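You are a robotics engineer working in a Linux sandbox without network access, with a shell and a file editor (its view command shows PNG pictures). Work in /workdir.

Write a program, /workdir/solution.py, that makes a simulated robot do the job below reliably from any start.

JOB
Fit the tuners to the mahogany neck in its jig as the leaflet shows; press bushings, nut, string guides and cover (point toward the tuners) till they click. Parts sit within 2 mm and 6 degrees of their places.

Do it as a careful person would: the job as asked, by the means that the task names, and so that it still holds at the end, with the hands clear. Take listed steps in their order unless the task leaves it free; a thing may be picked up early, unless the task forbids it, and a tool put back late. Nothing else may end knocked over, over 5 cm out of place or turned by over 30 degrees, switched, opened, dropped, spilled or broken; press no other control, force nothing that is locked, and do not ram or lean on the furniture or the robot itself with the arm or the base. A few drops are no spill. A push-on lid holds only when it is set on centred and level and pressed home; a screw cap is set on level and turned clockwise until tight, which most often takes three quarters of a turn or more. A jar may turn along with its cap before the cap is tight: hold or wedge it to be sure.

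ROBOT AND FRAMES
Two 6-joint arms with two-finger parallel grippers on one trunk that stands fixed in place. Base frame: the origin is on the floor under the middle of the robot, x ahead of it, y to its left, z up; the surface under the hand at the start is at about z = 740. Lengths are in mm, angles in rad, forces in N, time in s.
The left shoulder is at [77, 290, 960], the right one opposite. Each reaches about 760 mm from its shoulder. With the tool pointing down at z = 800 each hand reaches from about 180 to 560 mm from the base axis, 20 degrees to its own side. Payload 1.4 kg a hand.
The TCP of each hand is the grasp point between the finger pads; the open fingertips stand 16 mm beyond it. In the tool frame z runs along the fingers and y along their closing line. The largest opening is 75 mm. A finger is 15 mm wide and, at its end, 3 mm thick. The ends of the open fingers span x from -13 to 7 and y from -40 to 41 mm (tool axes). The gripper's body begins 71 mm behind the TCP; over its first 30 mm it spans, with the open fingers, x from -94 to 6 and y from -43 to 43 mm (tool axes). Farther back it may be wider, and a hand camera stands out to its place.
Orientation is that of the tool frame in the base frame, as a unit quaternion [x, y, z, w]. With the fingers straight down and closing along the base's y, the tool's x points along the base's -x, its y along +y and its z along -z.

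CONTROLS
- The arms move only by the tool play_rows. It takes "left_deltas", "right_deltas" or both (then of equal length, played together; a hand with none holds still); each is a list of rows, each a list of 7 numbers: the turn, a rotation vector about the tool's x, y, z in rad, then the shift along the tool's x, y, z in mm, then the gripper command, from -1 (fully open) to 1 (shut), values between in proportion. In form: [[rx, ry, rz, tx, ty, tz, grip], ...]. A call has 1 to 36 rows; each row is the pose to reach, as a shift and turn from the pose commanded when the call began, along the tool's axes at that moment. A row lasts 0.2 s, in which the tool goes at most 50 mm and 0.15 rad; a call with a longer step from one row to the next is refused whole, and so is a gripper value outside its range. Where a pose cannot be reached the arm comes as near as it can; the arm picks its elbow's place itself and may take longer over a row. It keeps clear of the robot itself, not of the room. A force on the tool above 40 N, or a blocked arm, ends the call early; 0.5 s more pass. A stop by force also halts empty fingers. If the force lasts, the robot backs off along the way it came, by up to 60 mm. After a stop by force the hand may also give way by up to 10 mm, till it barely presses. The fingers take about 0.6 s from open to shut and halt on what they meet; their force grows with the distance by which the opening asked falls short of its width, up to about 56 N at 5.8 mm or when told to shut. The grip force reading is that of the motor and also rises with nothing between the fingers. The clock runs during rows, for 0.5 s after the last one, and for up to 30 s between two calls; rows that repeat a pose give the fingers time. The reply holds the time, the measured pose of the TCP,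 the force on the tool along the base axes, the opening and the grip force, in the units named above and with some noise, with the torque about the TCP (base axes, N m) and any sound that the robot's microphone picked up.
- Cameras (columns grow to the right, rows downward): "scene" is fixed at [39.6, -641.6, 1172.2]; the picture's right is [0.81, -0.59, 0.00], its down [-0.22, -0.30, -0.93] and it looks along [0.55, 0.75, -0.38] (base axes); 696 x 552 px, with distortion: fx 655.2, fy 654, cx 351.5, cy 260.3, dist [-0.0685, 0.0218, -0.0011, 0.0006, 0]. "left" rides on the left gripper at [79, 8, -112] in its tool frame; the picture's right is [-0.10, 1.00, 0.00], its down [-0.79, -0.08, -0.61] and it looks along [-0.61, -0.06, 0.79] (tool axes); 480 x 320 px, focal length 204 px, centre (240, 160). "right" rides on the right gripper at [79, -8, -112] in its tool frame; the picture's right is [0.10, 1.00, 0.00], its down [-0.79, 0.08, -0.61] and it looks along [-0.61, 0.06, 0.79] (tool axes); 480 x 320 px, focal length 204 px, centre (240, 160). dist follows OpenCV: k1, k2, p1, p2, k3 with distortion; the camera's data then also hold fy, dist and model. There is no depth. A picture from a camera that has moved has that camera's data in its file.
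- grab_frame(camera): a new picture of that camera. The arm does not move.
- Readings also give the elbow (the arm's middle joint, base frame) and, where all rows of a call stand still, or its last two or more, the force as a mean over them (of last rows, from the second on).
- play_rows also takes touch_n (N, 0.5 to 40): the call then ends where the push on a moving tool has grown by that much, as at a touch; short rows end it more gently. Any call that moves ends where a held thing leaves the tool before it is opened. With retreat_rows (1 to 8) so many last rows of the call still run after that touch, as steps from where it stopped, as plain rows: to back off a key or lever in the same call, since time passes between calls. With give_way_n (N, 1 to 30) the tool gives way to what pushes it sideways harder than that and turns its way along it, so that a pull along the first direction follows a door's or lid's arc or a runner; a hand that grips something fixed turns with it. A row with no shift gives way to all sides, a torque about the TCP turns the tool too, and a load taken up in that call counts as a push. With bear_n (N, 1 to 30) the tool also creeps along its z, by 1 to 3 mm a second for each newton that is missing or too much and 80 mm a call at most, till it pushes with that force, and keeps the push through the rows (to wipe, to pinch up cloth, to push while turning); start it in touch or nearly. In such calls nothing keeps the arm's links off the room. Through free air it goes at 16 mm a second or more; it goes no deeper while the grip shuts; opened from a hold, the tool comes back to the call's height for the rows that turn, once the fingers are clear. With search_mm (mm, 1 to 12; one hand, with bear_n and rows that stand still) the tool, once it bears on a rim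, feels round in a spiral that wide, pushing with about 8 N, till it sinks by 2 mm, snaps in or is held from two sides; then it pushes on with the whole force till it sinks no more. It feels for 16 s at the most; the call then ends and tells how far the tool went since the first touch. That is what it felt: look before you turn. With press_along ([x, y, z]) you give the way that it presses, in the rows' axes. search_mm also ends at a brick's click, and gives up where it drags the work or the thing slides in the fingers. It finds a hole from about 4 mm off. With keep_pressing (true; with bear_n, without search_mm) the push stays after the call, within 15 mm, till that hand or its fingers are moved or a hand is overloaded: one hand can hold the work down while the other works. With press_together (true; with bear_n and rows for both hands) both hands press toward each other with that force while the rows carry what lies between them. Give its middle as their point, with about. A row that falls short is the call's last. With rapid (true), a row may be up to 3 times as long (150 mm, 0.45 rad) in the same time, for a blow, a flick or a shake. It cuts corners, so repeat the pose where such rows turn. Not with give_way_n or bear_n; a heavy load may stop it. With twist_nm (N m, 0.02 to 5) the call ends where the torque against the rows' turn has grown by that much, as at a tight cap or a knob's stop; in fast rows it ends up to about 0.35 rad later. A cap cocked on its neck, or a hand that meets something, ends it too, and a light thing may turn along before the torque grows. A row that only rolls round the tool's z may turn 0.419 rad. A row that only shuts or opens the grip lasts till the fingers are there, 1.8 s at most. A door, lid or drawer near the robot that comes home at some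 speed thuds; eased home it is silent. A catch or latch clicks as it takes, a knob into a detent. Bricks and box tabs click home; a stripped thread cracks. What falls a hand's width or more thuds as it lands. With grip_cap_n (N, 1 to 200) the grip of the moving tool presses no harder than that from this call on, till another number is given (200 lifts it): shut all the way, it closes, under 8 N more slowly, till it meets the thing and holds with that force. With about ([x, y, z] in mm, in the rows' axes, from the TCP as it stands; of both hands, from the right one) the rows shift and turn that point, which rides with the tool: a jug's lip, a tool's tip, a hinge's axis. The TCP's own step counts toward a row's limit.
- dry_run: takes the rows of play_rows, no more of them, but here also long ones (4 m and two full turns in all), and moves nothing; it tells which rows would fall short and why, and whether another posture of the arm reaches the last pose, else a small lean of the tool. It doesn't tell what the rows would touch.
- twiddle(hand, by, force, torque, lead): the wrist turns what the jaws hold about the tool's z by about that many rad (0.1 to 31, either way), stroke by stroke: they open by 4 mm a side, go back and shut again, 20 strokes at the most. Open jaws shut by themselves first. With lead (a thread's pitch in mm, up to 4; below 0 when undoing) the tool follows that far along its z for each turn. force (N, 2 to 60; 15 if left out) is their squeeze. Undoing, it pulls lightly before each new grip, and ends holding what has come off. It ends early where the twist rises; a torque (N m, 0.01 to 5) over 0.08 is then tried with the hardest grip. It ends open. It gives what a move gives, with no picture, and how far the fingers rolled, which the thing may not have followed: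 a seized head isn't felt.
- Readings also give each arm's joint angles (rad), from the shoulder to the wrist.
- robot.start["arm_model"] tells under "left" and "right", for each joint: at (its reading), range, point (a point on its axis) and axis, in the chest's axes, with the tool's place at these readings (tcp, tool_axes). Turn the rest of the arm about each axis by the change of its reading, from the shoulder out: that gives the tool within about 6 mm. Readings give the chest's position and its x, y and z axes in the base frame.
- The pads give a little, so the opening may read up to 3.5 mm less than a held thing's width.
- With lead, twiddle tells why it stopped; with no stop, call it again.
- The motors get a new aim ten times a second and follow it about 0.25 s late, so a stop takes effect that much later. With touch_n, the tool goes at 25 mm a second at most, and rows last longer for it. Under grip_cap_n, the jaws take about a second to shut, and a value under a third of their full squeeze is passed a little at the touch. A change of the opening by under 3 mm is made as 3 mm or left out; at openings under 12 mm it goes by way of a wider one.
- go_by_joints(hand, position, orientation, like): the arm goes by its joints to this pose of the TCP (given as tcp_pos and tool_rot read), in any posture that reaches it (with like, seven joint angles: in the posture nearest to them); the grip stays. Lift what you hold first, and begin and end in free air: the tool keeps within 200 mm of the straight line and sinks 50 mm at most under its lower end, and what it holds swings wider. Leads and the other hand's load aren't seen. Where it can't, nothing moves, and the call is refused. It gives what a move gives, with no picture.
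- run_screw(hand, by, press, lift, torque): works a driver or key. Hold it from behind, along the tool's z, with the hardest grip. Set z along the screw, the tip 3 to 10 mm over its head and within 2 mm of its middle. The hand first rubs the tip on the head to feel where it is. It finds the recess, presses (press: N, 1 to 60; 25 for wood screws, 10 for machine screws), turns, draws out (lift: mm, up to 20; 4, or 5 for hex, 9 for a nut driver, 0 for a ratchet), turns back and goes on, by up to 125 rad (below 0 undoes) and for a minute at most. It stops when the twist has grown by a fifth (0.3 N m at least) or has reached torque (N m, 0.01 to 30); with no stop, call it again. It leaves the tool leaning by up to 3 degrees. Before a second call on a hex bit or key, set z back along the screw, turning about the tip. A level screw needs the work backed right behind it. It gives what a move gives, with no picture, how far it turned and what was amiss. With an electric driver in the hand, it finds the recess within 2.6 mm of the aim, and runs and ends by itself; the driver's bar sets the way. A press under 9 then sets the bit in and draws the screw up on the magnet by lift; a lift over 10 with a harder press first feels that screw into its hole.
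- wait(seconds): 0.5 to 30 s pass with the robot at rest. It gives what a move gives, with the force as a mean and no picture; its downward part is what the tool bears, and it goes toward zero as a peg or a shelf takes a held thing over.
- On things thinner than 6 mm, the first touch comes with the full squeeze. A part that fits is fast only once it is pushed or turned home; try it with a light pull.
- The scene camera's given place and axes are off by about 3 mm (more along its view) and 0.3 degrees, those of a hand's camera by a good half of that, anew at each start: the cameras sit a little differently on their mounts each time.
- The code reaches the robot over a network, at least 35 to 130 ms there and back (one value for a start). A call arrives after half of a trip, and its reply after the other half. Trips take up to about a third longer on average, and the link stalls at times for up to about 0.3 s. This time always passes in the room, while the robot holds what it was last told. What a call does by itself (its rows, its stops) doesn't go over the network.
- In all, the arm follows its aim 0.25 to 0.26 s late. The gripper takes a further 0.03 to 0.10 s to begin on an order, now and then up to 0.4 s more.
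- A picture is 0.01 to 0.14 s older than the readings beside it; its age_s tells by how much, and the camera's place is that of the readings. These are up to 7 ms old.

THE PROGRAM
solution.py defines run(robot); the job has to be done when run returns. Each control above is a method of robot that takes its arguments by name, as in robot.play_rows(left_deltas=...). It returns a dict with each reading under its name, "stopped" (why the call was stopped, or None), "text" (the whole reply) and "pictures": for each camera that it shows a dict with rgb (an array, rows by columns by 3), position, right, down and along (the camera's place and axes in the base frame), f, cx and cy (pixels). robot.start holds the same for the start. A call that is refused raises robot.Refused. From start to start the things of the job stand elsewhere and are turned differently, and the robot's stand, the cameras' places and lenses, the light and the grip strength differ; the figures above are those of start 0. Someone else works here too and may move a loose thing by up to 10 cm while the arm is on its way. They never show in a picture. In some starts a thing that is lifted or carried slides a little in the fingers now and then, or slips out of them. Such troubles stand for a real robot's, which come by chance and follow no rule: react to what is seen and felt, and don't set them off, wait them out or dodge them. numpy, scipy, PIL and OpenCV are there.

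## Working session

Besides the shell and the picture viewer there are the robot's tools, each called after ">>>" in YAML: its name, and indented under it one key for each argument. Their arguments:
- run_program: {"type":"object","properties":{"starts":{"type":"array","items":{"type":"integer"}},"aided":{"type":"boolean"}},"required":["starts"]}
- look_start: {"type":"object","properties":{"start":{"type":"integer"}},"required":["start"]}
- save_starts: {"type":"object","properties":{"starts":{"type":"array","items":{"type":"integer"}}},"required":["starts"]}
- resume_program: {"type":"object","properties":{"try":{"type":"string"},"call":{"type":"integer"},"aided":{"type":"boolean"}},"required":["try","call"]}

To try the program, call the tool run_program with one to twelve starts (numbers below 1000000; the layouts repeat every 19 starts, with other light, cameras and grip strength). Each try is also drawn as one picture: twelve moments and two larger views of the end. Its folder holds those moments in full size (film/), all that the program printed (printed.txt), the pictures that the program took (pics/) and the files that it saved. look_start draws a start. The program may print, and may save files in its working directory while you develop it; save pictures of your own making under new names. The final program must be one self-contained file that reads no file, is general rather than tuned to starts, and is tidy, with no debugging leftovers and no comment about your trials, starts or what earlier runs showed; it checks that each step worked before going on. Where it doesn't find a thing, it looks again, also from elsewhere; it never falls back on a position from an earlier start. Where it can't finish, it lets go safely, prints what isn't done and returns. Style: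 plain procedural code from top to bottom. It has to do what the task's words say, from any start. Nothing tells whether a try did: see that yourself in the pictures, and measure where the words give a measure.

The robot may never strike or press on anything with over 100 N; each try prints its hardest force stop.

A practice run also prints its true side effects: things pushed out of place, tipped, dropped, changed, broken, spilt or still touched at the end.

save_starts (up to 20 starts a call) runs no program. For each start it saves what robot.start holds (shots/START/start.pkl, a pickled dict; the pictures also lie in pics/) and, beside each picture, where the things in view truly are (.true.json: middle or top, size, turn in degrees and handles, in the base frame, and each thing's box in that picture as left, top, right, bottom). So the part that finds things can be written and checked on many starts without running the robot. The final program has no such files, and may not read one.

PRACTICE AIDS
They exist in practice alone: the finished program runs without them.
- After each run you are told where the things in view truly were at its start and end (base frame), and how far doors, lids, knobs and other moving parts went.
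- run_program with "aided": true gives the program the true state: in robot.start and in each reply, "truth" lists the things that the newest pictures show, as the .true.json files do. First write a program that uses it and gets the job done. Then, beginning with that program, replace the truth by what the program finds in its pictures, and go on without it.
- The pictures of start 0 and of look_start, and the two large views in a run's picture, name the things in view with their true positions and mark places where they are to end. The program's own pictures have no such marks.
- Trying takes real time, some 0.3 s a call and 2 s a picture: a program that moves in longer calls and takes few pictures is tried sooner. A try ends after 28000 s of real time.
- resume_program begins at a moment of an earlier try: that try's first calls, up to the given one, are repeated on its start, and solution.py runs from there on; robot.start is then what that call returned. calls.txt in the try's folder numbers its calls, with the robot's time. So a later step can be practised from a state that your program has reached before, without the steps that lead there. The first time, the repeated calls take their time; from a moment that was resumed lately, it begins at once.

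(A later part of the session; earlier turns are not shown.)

```bash
cd /workdir; cat src/c_bench.py src/e_motion.py
```

```text
# ---------------------------------------------------------------- the bench and its landmarks

TABLE = 740.0
# Slabs as (body, centre x, centre y, half width, half length, top).
SLABS = {"jig": (None, 0, 239.2, 52, 316.3, 754), "nest": (None, 0, 0, 35.8, 62.1, 765),
         "cork": (None, 0, 518, 36, 26, 770), "strip": ("strip", 0, 0, 24, 260, 749),
         "board": ("board", 0, 0, 130, 75, 749)}
# Surfaces whose edges are landmarks: the colour channel that falls across the edge, the least and
# greatest tone (red, blue, brightness) just inside it, and whether only its far edges will do.
SURFACES = {"jig": (1, 0, 0, 0.25, -9, -0.1, 9, -0.03, 9, 0), "nest": (-1, 0, 1, -9, 0.35, -9, 9, 9, 9, 0),
            "cork": (1, 0, 0, 0.45, -9, -0.4, 9, 9, 9, 0), "strip": (1, 0, 0, 0.36, -9, -0.8, 9, 9, 0.45, 0),
            "board": (1, 0, 0, 0.36, -9, -0.8, 9, 9, 0.45, 0), "mahogany": (1, 0, 0, 0.6, -9, -1.1, 9, 9, 0.3, 0),
            "fret": (1, 0, 0, 0.15, -0.2, -0.3, 0.7, 0.4, 9, 0), "rosewood": (0, -1, 0, 0.2, -0.05, -1.7, 0.9, 0.6, -0.3, 1)}

# The neck's frame has its origin under the headstock, midway between the middle post holes.
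HEAD_TOP, FINGERBOARD_TOP, NECK_END = 14.0, 26.0, 545.2
POSTS = [(x, y) for y in (-40, 0, 40) for x in (21, -21)]
GUIDE_HOLES = [(19, 70.2), (-19, 70.2)]
CAVITY = (4.0, 63, 85)  # half width, from, to
NUT_EDGE = 105.9
HEAD_SIDE = [(0, -72.2), (38.7, -61), (37.2, -20), (36.7, 20), (36.5, 50), (35, 62), (32.5, 73), (28.7, 83), (24, 93)]


def outline_marks(body, surface, corners, spacing, closed=True):
    """Landmarks along a level outline that has the surface on its left, seen from above."""
    corners, rows = np.array(corners, float), []
    for start, end in zip(corners, np.roll(corners, -1, 0) if closed else corners[1:]):
        count = max(round(length(end - start) / spacing), 1)
        for share in (np.arange(count) + 0.5) / count:
            rows.append(np.r_[start + share * (end - start), unit(end - start), SURFACES[surface],
                              list(BODY_STATE).index(body) if body else -1])
    return np.array(rows)


def rectangle(x, y, wide, long, height):
    return [[x + i * wide, y + j * long, height] for i, j in ((-1, -1), (1, -1), (1, 1), (-1, 1))]


def circle(x, y, radius, height, count):
    angles, reach = np.arange(count) * 2 * np.pi / count, radius / np.cos(np.pi / count)
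    return np.c_[x + reach * np.cos(angles), y + reach * np.sin(angles), np.full(count, height)]


def bench_marks():
    return np.vstack([outline_marks(body, name, rectangle(*slab), 4 if name == "nest" else 6)
                      for name, (body, *slab) in SLABS.items()])


def neck_half_width(y):
    return 21.5 + (y - NUT_EDGE) * 6 / (NECK_END - NUT_EDGE)


def neck_marks():
    side = [(x, y, HEAD_TOP) for x, y in HEAD_SIDE]
    holes = [circle(x, y, 4.8, HEAD_TOP, 12) for x, y in POSTS] + [circle(x, y, 2.25, HEAD_TOP, 8) for x, y in GUIDE_HOLES]
    holes.append(rectangle(0, (CAVITY[1] + CAVITY[2]) / 2, CAVITY[0], (CAVITY[2] - CAVITY[1]) / 2, HEAD_TOP))
    frets = NUT_EDGE + 610 * (1 - 2 ** (-np.arange(22) / 12))
    marks = [outline_marks("neck", "mahogany", [(-x, y, z) for x, y, z in side[:0:-1]] + side, 5, False)]
    marks += [outline_marks("neck", "mahogany", hole[::-1], 3) for hole in holes]
    marks += [outline_marks("neck", "fret", [(-15 * k, y - 1.3 * k, FINGERBOARD_TOP + 0.6), (15 * k, y - 1.3 * k, FINGERBOARD_TOP + 0.6)], 8, False)
              for y in frets[1:] for k in (1, -1)]
    marks += [outline_marks("neck", "fret", circle(0, frets[n - 1:n + 1].mean(), 3.5, FINGERBOARD_TOP, 8), 9) for n in (3, 5, 7, 9, 15, 17, 19)]
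    marks.append(outline_marks("neck", "rosewood", [(k * neck_half_width(y), y, FINGERBOARD_TOP) for k, y in (
        (1, NUT_EDGE), (1, NECK_END), (-1, NECK_END), (-1, NUT_EDGE))], 7, False))
    return np.vstack(marks)


def expect_body(name, frame, spread):
    """Starts over with a body that is thought to lie about here."""
    part = BODY_STATE[name]
    S.body[name], S.state[part], S.spread[part], S.spread[:, part] = frame, 0, 0, 0
    S.spread[part, part] = np.diag(np.square(spread))


def match_marks(view, camera, points, tangents, marks, reach):
    """Seeks each landmark across its edge; gives its error in pixels and whether it was found."""
    pixels, normals, _, _ = edge_geometry(camera, points, tangents)
    steps = np.arange(-np.ceil(reach.max()) - 3, np.ceil(reach.max()) + 3.1, 0.5)
    line = pixels[:, None] + normals[:, None] * steps[:, None]
    channel = np.sum(sample(view.rgb, line) * marks[:, None, 6:9], -1)
    tone = np.roll(sample(view.tone, line), 3, 1)
    fall = np.roll(channel, 2, 1) - np.roll(channel, -2, 1)
    good = np.all((tone > marks[:, None, 9:12]) & (tone < marks[:, None, 12:15]), -1) & (fall > 10)
    inner, outer = np.roll(channel, 3, 1), np.roll(channel, -4, 1)
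    good &= (inner - outer > 0.2 * np.maximum(abs(inner), abs(outer))) & (abs(steps) <= reach[:, None])
    good &= sample(view.mask, line, cv2.INTER_NEAREST) == 0
    error, merit = best_peaks(fall, good * fall * np.exp(-(steps / reach[:, None]) ** 2), steps)
    return error, merit > 0


def locate(view, widest=9.0):
    """Corrects the camera's pose and the filter by the landmarks in a picture.

    The landmarks that are surest come first; as they pin the pose down, the others come in reach.
    """
    arm, names = S.arm[view.hand], list(BODY_STATE)
    modes = np.zeros((24, STATE_SIZE))
    modes[:6, ARM_STATE[view.hand]] = error_modes(view.hand, arm.reading, arm.angles, arm.slack)
    modes[6:, 68:] = np.eye(18)
    prior = inverse(modes @ S.spread @ modes.T + 1e-12 * np.eye(24))
    start = true_camera(view.hand, arm.reading, arm.angles, arm.slack)
    hub = (start @ inverse(arm.mount))[:3, 3]
    twists, normal, marks = np.zeros(24), prior, S.marks
    owner = marks[:, 16].astype(int)
    for stage in range(8):
        camera = twisted(start, twists[:6], hub)
        frames = np.array([twisted(S.body[name], twists[6 + 6 * k:12 + 6 * k]) for k, name in enumerate(names)] + [np.eye(4)])[owner]
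        points = np.einsum("nij,nj->ni", frames[:, :3, :3], marks[:, :3]) + frames[:, :3, 3]
        tangents = np.einsum("nij,nj->ni", frames[:, :3, :3], marks[:, 3:6])
        pixels, _, gain, depth = edge_geometry(camera, points, tangents)
        slopes = np.zeros((len(marks), 24))
        slopes[:, :6] = -np.c_[np.cross(points - hub, gain), gain]
        for k in range(3):
            slopes[:, 6 + 6 * k:12 + 6 * k] = np.c_[np.cross(points - frames[:, :3, 3], gain), gain] * (owner == k)[:, None]
        doubt = np.sqrt(np.sum(slopes @ inverse(normal) * slopes, 1))
        seen = (depth > 30) & (depth < 480) & np.all((pixels > 3) & (pixels < (476, 316)), 1) & (doubt < widest)
        outward = np.cross(tangents, Z)
        seen &= (np.sum(gain * outward, 1) > 0.25) & (sample(view.mask, pixels, cv2.INTER_NEAREST) == 0)
        seen &= (marks[:, 15] == 0) | (np.sum(outward * (points - camera[:3, 3]), 1) > 0)
        if seen.sum() < 8:
            return view
        reach = np.maximum(3 * doubt[seen], max(5 - stage / 2, 2))
        error, found = match_marks(view, camera, points[seen], tangents[seen], marks[seen], reach)
        slopes, error, scale = slopes[seen][found], error[found], np.maximum(reach[found] / 6, 0.3)
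        step = np.zeros(24)
        for _ in range(4):
            weight = (0.02 if stage < 4 else 0.15) / (scale**2 + (error - slopes @ step) ** 2)
            normal = prior + slopes.T * weight @ slopes
            step = np.linalg.solve(normal, slopes.T @ (weight * error) - prior @ twists)
        twists += step
        if stage >= 4 and reach.max() < 4 and abs(slopes @ step).max(initial=0) < 0.3:
            break
    view.matches = int(np.sum(abs(error - slopes @ step) < 0.7))
    view.share = view.matches / seen.sum()
    view.surprise = twists @ prior @ twists
    if view.matches < 25:
        return view
    spreading = S.spread @ modes.T @ prior
    S.state += spreading @ twists
    S.spread -= spreading @ (inverse(prior) - inverse(normal)) @ spreading.T
    S.spread = (S.spread + S.spread.T) / 2
    for name in names:
        S.body[name], S.state[BODY_STATE[name]] = twisted(S.body[name], S.state[BODY_STATE[name]]), 0
    view.camera = true_camera(view.hand, arm.reading, arm.angles, arm.slack)
    return view


def look(hand):
    return locate(snap(hand))


def nest_in(view):
    """The middle of the blue nest in the bench frame as this view has it, or None."""
    blue = ((view.tone[..., 1] > 0.35) & (view.tone[..., 2] > -1.1) & (view.tone[..., 0] < 0.05)).astype(np.uint8)
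    count, labels, stats, _ = cv2.connectedComponentsWithStats(cv2.morphologyEx(blue, cv2.MORPH_OPEN, np.ones((3, 3))))
    if count < 2 or stats[1:, 4].max() < 150:
        return None
    points = on_level(view.camera, np.argwhere(labels == 1 + stats[1:, 4].argmax())[:, ::-1], 762)
    return np.percentile(points, [2, 98], axis=0).mean(0) * [1, 1, 0]


def anchor(view):
    """Ties this arm's errors to the nest, which the view has to show whole."""
    arm, middle = S.arm[view.hand], nest_in(view)
    if middle is None:
        raise Setback("the nest isn't in view")
    modes = np.zeros((6, STATE_SIZE))
    modes[:, ARM_STATE[view.hand]] = error_modes(view.hand, arm.reading, arm.angles, arm.slack)
    lever = middle + 762 * Z - (view.camera @ inverse(arm.mount))[:3, 3]
    sight = middle + 762 * Z - view.camera[:3, 3]
    slopes = (np.eye(3) - np.outer(sight / sight[2], Z))[:2] @ np.c_[np.cross(np.eye(3), lever).T, np.eye(3)] @ modes
    gain = S.spread @ slopes.T @ inverse(slopes @ S.spread @ slopes.T + 9 * np.eye(2))
    S.state -= gain @ middle[:2]
    S.spread -= gain @ slopes @ S.spread
    return locate(view)


def expect_bench():
    """What is known of the bench before the first look: its layout, but not quite its place."""
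    S.marks = bench_marks()
    expect_body("strip", pose(position=(-129.5, 187.5, 0)), [1e-5, 1e-5, 0.02, 7, 7, 0.01])
    expect_body("board", pose(position=(0, -187, 0)), [1e-5, 1e-5, 0.05, 8, 8, 0.01])
    expect_body("neck", pose(position=(132, 0, 0)), [1e-5] * 6)
    for axis in (25, 26):
        both = np.array([axis, axis + 34])
        S.spread[np.ix_(both, both)] += 20.0**2


# ---------------------------------------------------------------- moving the arms

CLEAR_HEIGHT = 850.0
PARKED = {"left": pose(pointing_down(0.6), (250, 500, 930)), "right": pose(pointing_down(-0.6), (250, -520, 930))}


def other(hand):
    return HANDS[hand == "left"]


def reach_cost(hand, tools):
    """How awkward these tool poses are for the arm; infinite where it can't take them."""
    angles = joint_angles(hand, shifted(tools, S.origin))
    offsets = S.state[ARM_STATE[hand]][:6]
    room = np.minimum(angles - offsets - LOWER, UPPER - angles + offsets).min(-1)
    cost = 5 * np.maximum(1.55 - angles[..., 2], 0) ** 2 + 12 * np.maximum(0.3 - room, 0) ** 2
    return np.where((room > 0.06) & (angles[..., 2] > 0.62), cost, np.inf)


def with_lag(hand, reading, angles, lag):
    axes, points, _ = joint_axes(hand, angles)
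    return twisted(reading, lag @ np.c_[axes, np.cross(axes, reading[:3, 3] - points)])


def rows_for(hand, start, commands):
    steps = inverse(start) @ np.array(commands)
    return np.c_[turn_of(steps), steps[:, :3, 3], np.full(len(steps), S.arm[hand].grip)].tolist()


def play(hand, rows, **options):
    reply = S.robot.play_rows(**{hand + "_deltas": rows}, **options)
    take_readings(reply)
    return reply


def friction_band(angles):
    """How far each joint trails its command while it turns; the shoulder's friction grows with its load."""
    spread = UPPER_ARM * np.sin(angles[1]) + FOREARM * np.sin(angles[1] + angles[2] - ELBOW_BEND)
    return np.array([0.004, 0.004 + 2.4e-5 * spread, 0.007, 0.006, 0.006, 0.006])


def follow(hand, readings, **options):
    """Leads the arm through these readings, allowing for the friction in its joints.

    arm.lag tells where each joint's command stands in the band within which the joint sticks.
    """
    arm = S.arm[hand]
    path = joint_angles(hand, np.array([arm.reading, *readings]))
    path = np.where(np.isnan(path), arm.angles, path)
    lag, commands = arm.lag, []
    for reading, before, angles in zip(readings, path, path[1:]):
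        pull = np.clip(abs(angles - before) / 0.001 - 0.3, 0, 1)
        lag = lag + pull * (np.sign(angles - before) * friction_band(angles) - lag)
        commands.append(with_lag(hand, reading, angles, lag))
    reply = play(hand, rows_for(hand, with_lag(hand, arm.reading, path[0], arm.lag), commands), **options)
    arm.lag = lag
    return reply


def jacobian(hand, point):
    """The twist about a point of the tool that each joint makes."""
    arm = S.arm[hand]
    axes, points, _ = joint_axes(hand, arm.angles)
    lever = (arm.reading @ np.r_[point, 1])[:3] - points
    return np.c_[axes, np.cross(axes, lever)].T


def nudge(hand, tool, point=12 * Z, stiffness=70.0, pace=3.0, **options):
    """A small move that brings a point of the tool to its place, at the cost of a slight turn.

    Turning a joint backward is unsure, so joints that would have to are left out where others can do the job.
    """
    arm, now = S.arm[hand], tool_pose(hand)
    miss = twist_between(now @ pose(position=point), tool @ pose(position=point))
    weights = np.r_[np.broadcast_to(stiffness, 3), 1, 1, 1]
    slopes, band = jacobian(hand, point) * weights[:, None], friction_band(arm.angles)
    best = (np.inf, None)
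    for used in np.ndindex((2,) * 6):
        active = slopes * used
        step = np.linalg.solve(active.T @ active + 400 * np.eye(6), active.T @ (weights * miss))
        doubt = (0.14 * abs(np.sign(step) * band - arm.lag) + 0.0003) * used
        cost = np.sum((weights * miss - active @ step) ** 2) + np.sum((slopes * doubt) ** 2) + 400 * step @ step
        best = min(best, (cost, step), key=lambda option: option[0])
    step, start, angles = best[1], arm.reading, arm.angles
    lag = np.where(step != 0, np.sign(step) * band, arm.lag)
    count = int(length(miss[3:]) / pace) + 1
    commands = [with_lag(hand, start, angles, lag + step * (k + 1) / count) for k in range(count)]
    reply = play(hand, rows_for(hand, with_lag(hand, start, angles, arm.lag), commands), **options)
    moved = arm.angles - angles
    kept = np.clip(lag + step - moved, -band, band)
    arm.lag = np.where((moved * step > 0) & (abs(moved) > 0.0025), lag, kept)
    return reply


def straight(start, end, pace):
    twist = twist_between(start, end)
    count = int(max(length(twist[3:]) / pace, length(twist[:3]) / min(0.1, pace / 100))) + 1
    return [twisted(start, twist * k / count) for k in range(1, count + 1)]


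def glide(hand, tool, pace=20.0, **options):
    """Moves the tool straight to a pose, at so many mm a row."""
    readings = straight(S.arm[hand].reading, reading_for(hand, tool), pace)
    for first in range(0, len(readings), 36):
        reply = follow(hand, readings[first:first + 36], **options)
        if reply["stopped"]:
            break
    return reply


def miss_of(hand, tool, point=12 * Z):
    """How far a point of the tool is from where it would be in this pose."""
    return (tool @ np.r_[point, 1] - tool_pose(hand) @ np.r_[point, 1])[:3]


def settle(hand, tool, across=0.8, along=1.0, tries=3, point=12 * Z, **options):
    """Nudges the tool until its point is so near its place, sideways and in height."""
    for _ in range(tries):
        miss = miss_of(hand, tool, point)
        if length(miss[:2]) < across and abs(miss[2]) < along:
            return True
        stopped = nudge(hand, tool, point, **options)["stopped"]
        note("settle", miss=miss_of(hand, tool, point), across=across)
        if stopped:
            break
    miss = miss_of(hand, tool, point)
    return length(miss[:2]) < across and abs(miss[2]) < along


def rise(hand, height=CLEAR_HEIGHT):
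    """Lifts the tool, drawing it toward the shoulder where the arm is too short."""
    tool = tool_pose(hand)
    if tool[2, 3] < height - 8:
        glide(hand, above(hand, tool, height))


def above(hand, tool, height):
    """The nearest pose at this height over a tool pose that the arm can take."""
    inward = unit((np.array([60, 300 * SIDE[hand], 0]) - S.origin - tool[:3, 3]) * [1, 1, 0])
    lifted = shifted(tool, Z * max(height - tool[2, 3], 0))
    options = np.array([twisted(lifted, np.r_[np.cross(Z, inward) * lean, inward * back])
                        for back in (0, 10, 25, 50) for lean in (0, 0.1, 0.2, 0.35)])
    return options[np.argmin(np.minimum(reach_cost(hand, options), 50) + 0.3 * np.arange(len(options)))]


def sweep(hand, tool, pace=30.0):
    """Swings the arm through free air by its joints, never lower than on a straight line."""
    arm, goal = S.arm[hand], reading_for(hand, tool)
    start, end = arm.angles, joint_angles(hand, goal)
    if np.isnan(end).any():
        raise Setback(f"a place is out of the {hand} arm's reach")
    shares = np.linspace(0, 1, 41)
    path = np.array([joint_axes(hand, start + share * (end - start))[2] for share in shares])
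    misfit = twist_between(path[0], arm.reading), twist_between(path[-1], goal)
    path = np.array([twisted(step, (1 - share) * misfit[0] + share * misfit[1]) for step, share in zip(path, shares)])
    path[:, 2, 3] = np.maximum(path[:, 2, 3], np.linspace(path[0, 2, 3], path[-1, 2, 3], 41))
    effort = np.maximum(length(np.diff(path[:, :3, 3], axis=0)) / pace, length(turn_of(inverse(path[:-1]) @ path[1:])) / (pace / 260))
    effort = np.r_[0, np.cumsum(effort + 1e-9)]
    count = int(effort[-1]) + 1
    places = np.interp(np.arange(1, count + 1) * effort[-1] / count, effort, np.arange(41))
    readings = [twisted(path[k], (place - k) * twist_between(path[k], path[k + 1]))
                for place, k in zip(places, np.minimum(places.astype(int), 39))]
    for first in range(0, count, 24):
        if follow(hand, readings[first:first + 24])["stopped"]:
            raise Setback(f"the {hand} arm was stopped on its way")


def park(hand):
    if length(S.arm[hand].reading[:3, 3] - PARKED[hand][:3, 3]) > 60:
        rise(hand)
        sweep(hand, shifted(PARKED[hand], -S.origin))


def travel(hand, tool, height=CLEAR_HEIGHT, pace=30.0):
    """Takes the tool up, across and down to a pose, with the other arm out of the way."""
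    park(other(hand))
    S.active = hand
    rise(hand, height)
    sweep(hand, above(hand, tool, height), pace)
    for _ in range(2):
        if length(miss_of(hand, tool)) > 5 and glide(hand, tool, pace * 2 / 3)["stopped"]:
            raise Setback(f"the {hand} hand was stopped")
    if length(miss_of(hand, tool)) > 10:
        raise Setback(f"the {hand} hand didn't get to its place")


def can_reach(hand, tools):
    """Asks the robot whether the arm gets through these poses without meeting the robot's body."""
    arm, readings = S.arm[hand], [reading_for(hand, tool) for tool in tools]
    halfway = joint_axes(hand, (arm.angles + np.nan_to_num(joint_angles(hand, readings[0]))) / 2)[2]
    halfway[2, 3] = max(halfway[2, 3], CLEAR_HEIGHT)
    reply = S.robot.dry_run(**{hand + "_deltas": rows_for(hand, arm.reading, [halfway] + readings)})
    return "fall short" not in reply["text"]


def set_fingers(hand, width, **options):
    """Opens or shuts the fingers to a width; 0 shuts them with force."""
    S.arm[hand].grip = float(np.clip(1 - width / 37.5, -1, 1))
    return play(hand, [[0, 0, 0, 0, 0, 0, S.arm[hand].grip]] * 2, **options)


def viewpoint(hand, target, distance, yaw=None, steepness=18 * DEG):
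    """A tool pose from which the camera sees the target from this far, well ahead of the fingers."""
    outward = target + S.origin - [60, 300 * SIDE[hand], 0]
    wanted = np.arctan2(outward[1], outward[0]) if yaw is None else yaw
    options, costs = [], []
    for swing in np.arange(-90, 91, 15) * DEG:
        for pitch in np.arange(-20, 41, 10) * DEG:
            rotation = pointing_down(wanted + swing, pitch)
            sight = rotation @ [-np.sin(steepness), 0, np.cos(steepness)]
            options.append(pose(rotation, target - distance * sight - rotation @ S.arm[hand].mount[:3, 3]))
            costs.append(abs(swing) + 2 * abs(pitch))
    options = np.array(options)
    options[:, 2, 3] = np.maximum(options[:, 2, 3], 825)
    nearness = np.maximum(170 - (options @ S.arm[hand].mount)[:, 0, 3] - S.origin[0], 0) / 20
    costs = costs + reach_cost(hand, options) + nearness
    return options[np.argmin(costs)], np.min(costs)
```

```bash
cd /workdir; cat src/d_parts.py
```

```text
# ---------------------------------------------------------------- the parts' shapes

IVORY, BRASS, DARK, STEEL, MIRROR = range(5)
PEGS = [(0, y, 3.0, 753.0) for y in np.linspace(-238, 4, 6)] + [(0, y, 4.5, 756.0) for y in (56, 104)]


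def sphere_directions(count):
    height = 1 - (2 * np.arange(count) + 1) / count
    angle = np.arange(count) * np.pi * (3 - 5**0.5)
    return np.c_[np.sqrt(1 - height**2) * np.cos(angle), np.sqrt(1 - height**2) * np.sin(angle), height]


SIGHTS = sphere_directions(300)


def solid(material, outline, levels, frame=np.eye(4)):
    """A convex solid: the outline, scaled and raised as each (scale, height) of the levels says."""
    rings = np.array([apply(frame, np.c_[np.array(outline) * scale, np.full(len(outline), height)]) for scale, height in levels])
    following = np.roll(rings, -1, 1)
    faces = list(np.stack([rings[:-1], following[:-1], following[1:], rings[1:]], 2).reshape(-1, 4, 3))
    faces += [rings[0, ::-1], rings[-1]]
    normals = np.array([unit(np.cross(face, np.roll(face, -1, 0)).sum(0)) for face in faces])
    offsets = np.array([face[0] @ normal for face, normal in zip(faces, normals)])
    return Record(material=material, faces=faces, normals=normals, offsets=offsets, corners=rings.reshape(-1, 3))


def turned_solid(material, levels, frame=np.eye(4)):
    return solid(material, circle(0, 0, 0.987, 0, 16)[:, :2], levels, frame)


def rounded(wide, long, radius):
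    angles = np.repeat(np.arange(4), 3) * 90 * DEG + np.tile([0, 45, 90], 4) * DEG
    signs = np.repeat([[1, 1], [-1, 1], [-1, -1], [1, -1]], 3, 0)
    return signs * [wide - radius, long - radius] + radius * np.c_[np.cos(angles), np.sin(angles)]


def block(material, x, y, wide, long, bottom, top):
    return solid(material, np.array(rectangle(x, y, wide, long, 0))[:, :2], [(1, bottom), (1, top)])


def hidden(solids, points, sights):
    """For each line of sight and each point, whether one of the solids is in the way."""
    result = np.zeros((len(sights), len(points)), bool)
    for body in solids:
        slope = (sights @ body.normals.T + 1e-7).astype(np.float32)[:, None]
        crossing = (body.offsets - 0.03 - points @ body.normals.T).astype(np.float32) / slope
        result |= np.where(slope < 0, crossing, 0).max(-1) < np.where(slope > 0, crossing, np.inf).min(-1)
    return result


def shape(solids, centre, spacing, **facts):
    """Samples of a part's surface and edges, and the directions from which each can be seen."""
    skin, edges = [], []
    for body in solids:
        triangles = np.array([(face[0], face[k], face[k + 1], normal) for face, normal in zip(body.faces, body.normals)
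                              for k in range(1, len(face) - 1)])
        first, second = triangles[:, 1] - triangles[:, 0], triangles[:, 2] - triangles[:, 0]
        areas = np.cumsum(length(np.cross(first, second)) / 2)
        count = np.arange(int(areas[-1] / spacing**2) + 1) + 0.5
        which = np.searchsorted(areas, count * areas[-1] / len(count))
        shares = np.outer(count, [0.7549, 0.5698]) % 1
        shares = np.where(shares.sum(1, keepdims=True) > 1, 1 - shares, shares)
        points = triangles[which, 0] + shares[:, :1] * first[which] + shares[:, 1:] * second[which]
        skin.append(np.c_[points, triangles[which, 3], np.full(len(count), body.material)])
        sides = {}
        for face, normal in zip(body.faces, body.normals):
            for start, end in zip(face, np.roll(face, -1, 0)):
                sides.setdefault(tuple(sorted((tuple(start), tuple(end)))), []).append(normal)
        for (start, end), normals in sides.items():
            step = np.subtract(end, start)
            count = max(round(length(step) / (1.5 * spacing)), 1)
            if length(step) > 0.3:
                edges += [np.r_[start + step * (k + 0.5) / count, unit(step), normals[0], normals[1], length(step) / count]
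                          for k in range(count)]
    skin, edges = np.vstack(skin), np.array(edges)
    skin_seen = ~hidden(solids, skin[:, :3] + 0.05 * skin[:, 3:6], SIGHTS)
    edge_seen = ~hidden(solids, edges[:, :3] + 0.05 * (edges[:, 6:9] + edges[:, 9:12]), SIGHTS)
    outer, outer_edges = skin_seen.any(0), edge_seen.any(0)
    corners = np.vstack([body.corners for body in solids])
    hull = np.vstack([corners[np.unique((corners @ SIGHTS.T).argmax(0))], skin[outer, :3][::outer.sum() // 70 + 1]])
    return Record(solids=solids, centre=np.array(centre, float), patch=spacing**2, skin=skin[outer], edges=edges[outer_edges],
                  skin_seen=skin_seen[:, outer], edge_seen=edge_seen[:, outer_edges], hull=hull,
                  radius=length(corners - centre).max(), **facts)


def with_up(up):
    """The shortest turn that makes this direction of a part point up."""
    axis = np.cross(unit(up), Z)
    return turn((unit(axis) if length(axis) > 1e-6 else X) * np.arccos(np.clip(unit(up)[2], -1, 1)))


def attitudes(resting, leaning, yaws):
    """Orientations in which a part may lie, and for each whether it would rest so on level ground."""
    ups = np.array([with_up(np.array(up, float)) for up in [*resting, *leaning]])
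    spins = turn(np.outer(np.radians(yaws), Z))
    return Record(rotations=(spins[None] @ ups[:, None]).reshape(-1, 3, 3), resting=unit(np.array(resting, float)),
                  level=np.repeat(np.arange(len(ups)) < len(resting), len(spins)))


def tipped(degrees, toward=(0,)):
    return [(np.sin(a) * np.cos(b), np.sin(a) * np.sin(b), np.cos(a)) for a in np.radians(degrees) for b in np.radians(toward)]


def tuner_shape(offset):
    """Origin under the post, x toward the button, whose shaft lies this far to the side."""
    shaft = pose(turn(Y * np.pi / 2), (0, offset, 5.4))
    solids = [solid(STEEL, rounded(9.8, 11.8, 3.5), [(1, 0), (1, 10.1)]), turned_solid(STEEL, [(4.1, 10.1), (4.1, 13.4)]),
              turned_solid(STEEL, [(2.9, 13.4), (2.9, 36.4)]), turned_solid(STEEL, [(1.55, 9.8), (1.55, 26.5)], shaft),
              solid(IVORY, rounded(6.95, 8.95, 4.6), [(1, 3.7), (1, 7.3)], pose(position=(33.25, offset, 0)))]
    side = np.sign(offset)
    leaning = tipped((18, 36), range(0, 360, 45)) + tipped((56, 80, 105), range(0, 360, 60))
    return shape(solids, (33.5, offset, 5), 2.0, weight=(2, 0, 8), spins=1, colour=IVORY, scatter=5,
                 attitudes=attitudes([Z, X, side * Y], leaning, range(0, 360, 8)))


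def part_shapes():
    bushing = [turned_solid(BRASS, [(4.55, 0), (4.55, 5.9)]), turned_solid(BRASS, [(7.04, 5.9), (7.04, 7.8), (6.5, 9)]),
               turned_solid(DARK, [(3.1, -0.08), (3.1, 9.08)])]
    guide = [turned_solid(STEEL, [(1.3, 0), (1.85, 0.8), (1.85, 6.4)]), turned_solid(STEEL, [(3.5, 6.4), (3.5, 12.5)]),
             turned_solid(STEEL, [(5.65, 12.5), (5.65, 15.8)])]
    nut = [block(IVORY, 0, 0, 21.5, 2.45, 0, 9.6)]
    cover = [block(DARK, 0, 0, 3.7, 10.65, 0, 6.1),
             solid(IVORY, [(0, -21.1), (7.1, -13.9), (10.6, 15), (-10.6, 15), (-7.1, -13.9)], [(1, 6.1), (1, 8.95)])]
    return {
        "far tuner": tuner_shape(-6.0), "near tuner": tuner_shape(6.0),
        "bushing": shape(bushing, (0, 0, 6), 1.2, weight=(0, 0, 6), spins=0, colour=BRASS, scatter=4, attitudes=attitudes(
            tipped((0, 63, 180)), tipped((15, 30, 45, 80, 95, 115, 135, 158)), range(0, 360, 15))),
        "guide": shape(guide, (0, 0, 10), 1.1, weight=(0, 0, 11.5), spins=0, colour=STEEL, scatter=6, attitudes=attitudes(
            tipped((73, 180)), tipped((0, 20, 40, 57, 90, 108, 128, 155)), range(0, 360, 12))),
        "nut": shape(nut, (0, 0, 5), 1.8, weight=(0, 0, 5), spins=2, colour=IVORY, scatter=10, attitudes=attitudes(
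            [Y, Z], [(x, *np.array(up)[[0, 2]]) for x in (-0.25, 0, 0.25) for up in tipped(range(-60, 91, 30))], range(0, 180, 5))),
        "cover": shape(cover, (0, 0, 7.5), 1.7, weight=(0, 0, 6), spins=1, colour=IVORY, scatter=6, attitudes=attitudes(
            [Z, -Z], tipped((14, 28), range(0, 360, 45)) + tipped((42, 60), range(0, 360, 45)), range(0, 360, 10))),
    }


# ---------------------------------------------------------------- finding parts in pictures

MAP_CORNER, MAP_SIZE = np.array([-330, -450]), (660, 1130)
# Tones of the surfaces behind the parts, and how far they vary.
BACKDROP = {"mat": (0, 0, 0, 0.035, 0.035, 0.14), "wood": (0.53, -0.08, -0.2, 0.05, 0.06, 0.16),
            "jig": (0.43, -0.18, 0.45, 0.04, 0.07, 0.16), "nest": (-0.2, 0.62, -0.1, 0.1, 0.1, 0.2),
            "mahogany": (0.7, -0.06, -0.2, 0.08, 0.07, 0.2), "dim": (0.55, -0.15, -0.7, 0.16, 0.2, 0.4),
            "any": (0.3, 0, 0, 2, 2, 2)}


def ground_blocks():
    """What parts may rest on, as (outline of the top, backdrop of top and sides), from low to high."""
    blocks = []
    for name, top, side in (("strip", "wood", "dim"), ("board", "wood", "dim"), ("jig", "jig", "dim"),
                            ("nest", "nest", "nest"), ("cork", "dim", "dim")):
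        body, *slab = SLABS[name]
        frame = S.body[body] if body else np.eye(4)
        blocks.append((apply(frame, np.array(rectangle(*slab))), 754 if slab[-1] > 754 else TABLE, top, side))
        if name == "strip":
            blocks += [(apply(frame, circle(*peg, 8)), 749, "jig", "dim") for peg in PEGS]
    head = [(k * x, y, HEAD_TOP) for k in (1, -1) for x, y in HEAD_SIDE] + [(k * 22, NUT_EDGE, HEAD_TOP) for k in (1, -1)]
    shank = [(k * neck_half_width(y), y, FINGERBOARD_TOP) for k in (1, -1) for y in (NUT_EDGE, NECK_END)]
    if S.cradle is not None:
        blocks.append((apply(S.cradle, np.array(rectangle(0, 235, 34, 312, 0))), TABLE, "any", "any"))
    if S.neck_known:
        neck = S.body["neck"]
        blocks += [(apply(neck, np.array(head)), neck[2, 3], "mahogany", "any"), (apply(neck, np.array(shank)), neck[2, 3], "any", "any")]
    return blocks


def fill(image, pixels, value):
    hull = cv2.convexHull(np.round(np.clip(pixels, -9e3, 9e3) * 16).astype(np.int32))
    cv2.fillConvexPoly(image, hull, value, shift=4)


def map_ground():
    S.ground = np.full(MAP_SIZE, TABLE, np.float32)
    for outline, _, _, _ in ground_blocks():
        fill(S.ground, (outline[:, :2] - MAP_CORNER)[:, ::-1], float(outline[:, 2].mean()))
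    S.footing = cv2.erode(S.ground, np.ones((3, 3)))


def ground_at(points, ground=None):
    cells = np.clip((points[..., :2] - MAP_CORNER + 0.5).astype(int), 0, np.subtract(MAP_SIZE, 1))
    return (S.ground if ground is None else ground)[cells[..., 0], cells[..., 1]]


def silhouette(camera, points):
    """Pixels of a convex set of points, cut off where it passes behind the camera."""
    depth = project(camera, points)[1] - 15
    front, back = np.nonzero((depth[:, None] > 0) & (depth[None] <= 0))
    cuts = points[front] + (points[back] - points[front]) * (depth[front] / (depth[front] - depth[back]))[:, None]
    return project(camera, np.vstack([points[depth > 0], cuts]))[0]


def evidence(view):
    """For each material, a map of how well each pixel speaks for it rather than for the bare bench."""
    if getattr(view, "maps", None) is not None:
        return view.maps
    labels = np.zeros(PICTURE, np.uint8)
    for outline, foot, top, side in ground_blocks():
        for points, name in ((np.vstack([outline, outline * [1, 1, 0] + foot * Z]), side), (outline, top)):
            pixels = silhouette(view.camera, points)
            if len(pixels):
                fill(labels, pixels, list(BACKDROP).index(name))
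    table = np.array(list(BACKDROP.values()), np.float32)[labels]
    mean = cv2.GaussianBlur(table[..., :3], (0, 0), 1.1)
    variance = cv2.GaussianBlur(table[..., :3] ** 2 + table[..., 3:] ** 2, (0, 0), 1.1) - mean**2
    tone, rgb = cv2.GaussianBlur(view.tone, (0, 0), 0.6), cv2.GaussianBlur(view.rgb, (0, 0), 0.6)
    grain = (2.2 / (rgb[..., [0, 2, 1]] + 2)) ** 2
    away = tone - mean
    away[..., 2] = np.where(away[..., 2] < 0, away[..., 2] / 4, away[..., 2])
    strange = np.clip((np.sqrt(np.sum(away**2 / (variance + grain), -1)) - 1.8) / 1.8, 0, 1)
    red, blue, light = np.moveaxis(tone, -1, 0)

    def within(value, low, high, margin):
        return np.clip(np.minimum(value - low, high - value) / margin + 1, 0, 1)

    glare = within(rgb[..., 1], 238, 999, 20)
    ivory = within(red, 0.24, 0.35, 0.08) * within(blue, -0.06, 0.13, 0.07) * (0.6 + 0.4 * within(light, 0.2, 9, 0.5))
    brass = within(blue, -9, -0.3, 0.17) * within(red, 0.1, 0.8, 0.2)
    steel = within(red, 0.17, 0.33, 0.1) * within(blue, 0.11, 0.3, 0.1)
    ivory, brass, steel = np.maximum(ivory, glare * (blue > -0.05)), np.maximum(brass, glare * 0.8), np.maximum(steel, glare * (blue > 0.05))
    dark = within(light, -9, -0.9, 0.6)
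    view.maps = np.array([strange * (1.7 * ivory + 0.3) - 1, strange * (1.7 * brass + 0.3) - 1, 1.2 * dark - 0.4,
                          strange * (0.8 * steel + 0.8) - 0.6, strange * (0.6 - 0.4 * ivory * (light > 0.2)) - 0.12], np.float32)
    view.maps[:, (labels == list(BACKDROP).index("any")) | (view.mask > 0)] = 0
    view.slopes = np.dstack([cv2.Sobel(np.sqrt(view.rgb + 2), cv2.CV_32F, *order, scale=1 / 8) for order in ((1, 0), (0, 1))])
    return view.maps


def choose(weights, count):
    """For each row, so many columns drawn evenly by weight, and the weight that each then stands for."""
    total = weights.sum(1) + 1e-9
    running = np.cumsum(weights, 1) / total[:, None] + np.arange(len(weights))[:, None]
    wanted = (np.arange(count) + 0.5) / count + np.arange(len(weights))[:, None]
    index = np.searchsorted(running.ravel(), wanted) - weights.shape[1] * np.arange(len(weights))[:, None]
    return np.clip(index, 0, weights.shape[1] - 1), total / count


def sights_of(model, frames, view):
    """The direction to the camera in each part frame, and the nearest tabulated direction."""
    sight = unit(apply(inverse(frames), view.camera[None, :3, 3])[:, 0] - model.weight)
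    return sight, (sight @ SIGHTS.T).argmax(1)


def visible_skin(model, frames, view, count):
    """Points spread evenly over what shows of the part, their materials, and the area of each."""
    sight, nearest = sights_of(model, frames, view)
    facing = sight @ model.skin[:, 3:6].T
    index, area = choose(np.maximum(facing, 0) * model.skin_seen[nearest] * model.patch, count)
    skin = model.skin[index]
    mirrored = 2 * np.take_along_axis(facing, index, 1)[..., None] * skin[..., 3:6] - sight[:, None]
    low = (skin[..., 6] == STEEL) & (np.sum(mirrored * frames[:, None, 2, :3], -1) < 0.05)
    return apply(frames, skin[..., :3]), np.where(low, MIRROR, skin[..., 6]).astype(int), area


def visible_edges(model, frames, view, count):
    """Points spread along the part's outline and creases, their directions, and the length of each."""
    sight, nearest = sights_of(model, frames, view)
    edges = model.edges
    first, second = sight @ edges[:, 6:9].T > 0, sight @ edges[:, 9:12].T > 0
    crease = np.sum(edges[:, 6:9] * edges[:, 9:12], 1) < 0.5
    shown = ((first != second) + 0.5 * (first & second & crease)) * model.edge_seen[nearest]
    index, step = choose(shown * edges[:, 12] * np.sqrt(np.maximum(1 - (sight @ edges[:, 3:6].T) ** 2, 0)), count)
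    return apply(frames, edges[index, :3]), edges[index, 3:6] @ np.swapaxes(frames[:, :3, :3], 1, 2), step


def resting_lift(model, frames):
    """How far each pose has to be raised to just touch the ground."""
    points = apply(frames, model.hull)
    return (ground_at(points, S.footing) - points[..., 2]).max(-1)


def resolution(view, point):
    return FOCAL / max(project(view.camera, point)[1], 1)


def in_sight(view, point, margin=0.0):
    pixel, depth = project(view.camera, np.asarray(point, float))
    border = 3 + margin * FOCAL / max(depth, 1)
    return (depth > 30 and np.all(pixel > border) and np.all(pixel < np.array(PICTURE[::-1]) - border)
            and not view.mask[int(pixel[1]), int(pixel[0])])


def rough_poses(model, views, spot, count):
    """The poses near a spot that best fit the colours in the views, trying all attitudes."""
    rotations, level = model.attitudes.rotations, model.attitudes.level
    near = ground_at(spot + np.vstack([circle(0, 0, share * (model.radius + 4), 0, 24) for share in (0.3, 0.6, 1)]))
    if np.ptp(near) < 1:
        keep = level | (np.arange(len(level)) % 3 == 0)
        rotations, level = rotations[keep], level[keep]
    steps = np.linspace(-model.scatter, model.scatter, 7)
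    shifts = np.array([(x, y, 0) for x in steps for y in steps if np.hypot(x, y) < 1.1 * model.scatter])
    frames = pose(rotations, spot - rotations @ model.centre)
    hull = apply(frames, model.hull).astype(np.float32)
    lifts = np.stack([(ground_at(hull + shift, S.footing) - hull[..., 2]).max(1) for shift in shifts.astype(np.float32)], 1)
    middle = np.median(lifts, 1, keepdims=True)
    frames, score = shifted(frames, middle * Z), 0
    for view in views:
        points, material, area = visible_skin(model, frames, view, 48)
        centres = spot + shifts + lifts[..., None] * Z
        moves = project(view.camera, centres)[0] - project(view.camera, spot + middle[..., None] * Z)[0]
        pixels = project(view.camera, points)[0][:, None].astype(np.float32) + moves[:, :, None].astype(np.float32)
        pixels[..., 1] = np.clip(pixels[..., 1], 0, PICTURE[0] - 1) + (PICTURE[0] * material[:, None]).astype(np.float32)
        maps = evidence(view).reshape(-1, PICTURE[1])
        score = score + sample(maps, pixels).sum(-1) * area[:, None] * min(resolution(view, spot), 1.5)
    best = score.argmax(1)
    rows = np.arange(len(best))
    frames, score = shifted(frames, shifts[best] + (lifts[rows, best][:, None] - middle) * Z), score[rows, best]
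    chosen = []
    marks = apply(frames, model.hull[::len(model.hull) // 8]) if model.spins else apply(frames, np.outer([0, 12], Z))
    for wanted, quota in ((level, count // 2), (~level, count)):
        left = np.where(wanted, score, -np.inf)
        while len(chosen) < quota and left.max() > -np.inf:
            chosen.append(left.argmax())
            left[length(marks - marks[chosen[-1]]).max(1) < 0.2 * model.radius + 1] = -np.inf
    return frames[chosen], level[chosen]


def edge_errors(model, frames, view, reach, count=72):
    """Matches the part's edges in a view; gives their points, gains, errors in pixels and merits."""
    points, tangents, step = visible_edges(model, frames, view, count)
    pixels, normals, gain, _ = edge_geometry(view.camera, points, tangents)
    steps = np.arange(-np.ceil(reach) - 1, np.ceil(reach) + 1.1, 1.0 if reach > 2.5 else 0.5)
    slopes = np.dstack([sample(view.slopes[..., k:k + 3].copy(), pixels[:, :, None] + normals[:, :, None] * steps[:, None]).reshape(-1, len(steps), 3)
                        for k in (0, 3)]).reshape(-1, len(steps), 2, 3)
    flat = normals.reshape(-1, 1, 2, 1).astype(np.float32)
    across = length(slopes[:, :, 0] * flat[:, :, 0] + slopes[:, :, 1] * flat[:, :, 1])
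    clarity = across**2 / (np.sum(slopes**2, (2, 3)) + 0.02)
    merit = clarity**2 * across / (across + 0.5) * np.exp(-0.5 * (steps / reach) ** 2) * (abs(steps) <= reach)
    error, merit = best_peaks(across, merit, steps)
    free = sample(view.mask, pixels, cv2.INTER_NEAREST) == 0
    return points, gain, error.reshape(free.shape), merit.reshape(free.shape) * free, step[:, None] * free


def refine(model, views, frames, prior, rests=True, reaches=(3.0, 2.2, 1.5, 1.0, 0.8)):
    """Pulls the poses onto the edges in the views; the prior is each pose's information matrix."""
    total = np.zeros((len(frames), 6))
    for reach in reaches:
        hub = apply(frames, np.array([model.weight], float))
        slopes, errors, weights, scales = [], [], [], []
        for view in views:
            evidence(view)
            size = resolution(view, hub[0, 0])
            points, gain, error, merit, step = edge_errors(model, frames, view, max(reach * size, 1.5))
            slopes.append(np.concatenate([np.cross(points - hub, gain), gain], -1))
            errors.append(error)
            weights.append(merit * step * size / 3)
            scales.append(np.full(error.shape, max(reach * size / 3, 0.45)))
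        slopes, errors, weights, scales = (np.concatenate(each, 1) for each in (slopes, errors, weights, scales))
        fixed, pull = prior + np.diag([20, 20, 20, 0.1, 0.1, 0.1]), -np.einsum("hij,hj->hi", np.broadcast_to(prior, (len(frames), 6, 6)), total)
        fixed = np.broadcast_to(fixed, (len(frames), 6, 6)).copy()
        if rests:
            fixed[:, 5, 5] += np.where(prior[..., 0, 0] > 1e3, 30, 1)
            pull[:, 5] += np.where(prior[..., 0, 0] > 1e3, 30, 1) * np.clip(resting_lift(model, frames), -2, 2)
        move = np.zeros((len(frames), 6))
        for _ in range(3):
            weight = weights / (scales**2 + (errors - np.einsum("hni,hi->hn", slopes, move)) ** 2)
            weighted = np.swapaxes(slopes * weight[..., None], 1, 2)
            move = np.linalg.solve(fixed + weighted @ slopes, pull[..., None] + weighted @ errors[..., None])[..., 0]
        total += move
        spin = turn(move[:, :3])
        frames = pose(spin @ frames[:, :3, :3], np.einsum("hij,hj->hi", spin, frames[:, :3, 3] - hub[:, 0]) + hub[:, 0] + move[:, 3:])
    return frames


def appraise(model, views, frames):
    """For each pose: the evidence for it, and the shares of its colours and of its edges that fit."""
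    colour = area_seen = edges = length_seen = 1e-6
    for view in views:
        maps, size = evidence(view), resolution(view, frames[0, :3, 3])
        points, material, area = visible_skin(model, frames, view, 240)
        pixels = project(view.camera, points)[0]
        area = area * min(size, 1.5)
        area_seen = area_seen + area * np.sum((sample(view.mask, pixels, cv2.INTER_NEAREST) == 0) * np.where(material == MIRROR, 0.3, 1), 1)
        pixels[..., 1] = np.clip(pixels[..., 1], 0, PICTURE[0] - 1) + PICTURE[0] * material
        colour = colour + area * sample(maps.reshape(-1, PICTURE[1]), pixels).sum(1)
        _, _, error, merit, step = edge_errors(model, frames, view, 1.5, 120)
        step = step * min(size, 1.5)
        edges = edges + np.sum(merit * np.exp(-(error / (0.5 + 0.25 * size)) ** 2) * step, 1)
        length_seen = length_seen + step.sum(1)
    return colour + 4 * (edges - 0.15 * length_seen), colour / area_seen, edges / length_seen


def views_on(views, spot, count=3):
    """The few views that show a spot best."""
    showing = [view for view in views if in_sight(view, spot, 6)]
    return sorted(showing, key=lambda view: length(view.camera[:3, 3] - spot) + 60 * (not in_sight(view, spot, 25)))[:count]


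def identify(kinds, views, spot):
    """The part of one of these kinds that best explains what the views show at a spot."""
    best = None
    for kind in kinds:
        model = S.shapes[kind]
        frames, level = rough_poses(model, views, spot, 16)
        prior = np.where(level[:, None, None], np.diag([3e4, 3e4, 0, 0, 0, 0]), np.diag([8.0, 8, 0, 0, 0, 0]))
        frames = refine(model, views, frames, prior)
        score, colour, edges = appraise(model, views, frames)
        uneven = np.ptp(ground_at(apply(frames, model.hull * 1.2 - 0.2 * np.array(model.weight))), axis=1) > 1
        score -= abs(score) * (np.where(level, 0, np.where(uneven, 0.03, 0.12)) + 0.05 * np.maximum(abs(resting_lift(model, frames)) - 1, 0))
        k = score.argmax()
        if best is None or score[k] > best.score:
            best = Record(kind=kind, frame=frames[k], level=level[k], score=score[k], colour=colour[k], edges=edges[k], fitted=False)
    return best


def spots_of(views, material, size, least, area):
    """Places on the bench where a material shows in the views, the clearest first."""
    grid = np.stack(np.meshgrid(np.arange(*area[0], 1.5), np.arange(*area[1], 1.5), indexing="ij"), -1)
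    points = np.dstack([grid, ground_at(grid, S.footing) + 6])
    total, weights = 0, 0.02
    for view in views:
        pixels, depth = project(view.camera, points)
        weight = (depth > 30) * (sample(view.mask, pixels, cv2.INTER_NEAREST) == 0) * (200 / length(points - view.camera[:3, 3])) ** 5
        total, weights = total + weight * np.maximum(sample(evidence(view)[material], pixels), 0), weights + weight
    smooth = cv2.GaussianBlur(total / weights, (0, 0), size / 1.5)
    peaks = (smooth >= cv2.dilate(smooth, np.ones((9, 9)))) & (smooth > least)
    return points[peaks][np.argsort(-smooth[peaks])]


def middle_of(part):
    return apply(part.frame, np.array([S.shapes[part.kind].weight], float))[0]


def distance_to(part, point):
    model = S.shapes[part.kind]
    return length((apply(part.frame, model.skin[:, :3]) - point)[:, :2]).min()


def find_parts(views, area, kinds=None, known=()):
    """All parts that the views show within an area, ((least x, greatest x), (least y, greatest y))."""
    found = []
    for material, size, least in ((IVORY, 5, 0.18), (BRASS, 3.5, 0.2), (STEEL, 3, 0.13)):
        wanted = [kind for kind, model in S.shapes.items() if model.colour == material and (kinds is None or kind in kinds)]
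        for spot in spots_of(views, material, size, least, area) if wanted else []:
            showing = views_on(views, spot)
            if not showing or any(distance_to(part, spot) < 3 for part in [*found, *known]):
                continue
            part = identify(wanted, showing, spot)
            if part.colour > 0.15 and part.edges > 0.12 and part.colour + 3 * part.edges > 0.95:
                found.append(part)
    kept = []
    for part in sorted(found, key=lambda part: -part.score):
        if all(distance_to(better, middle_of(part)) > 2.5 for better in [*kept, *known]):
            kept.append(part)
    return kept
```

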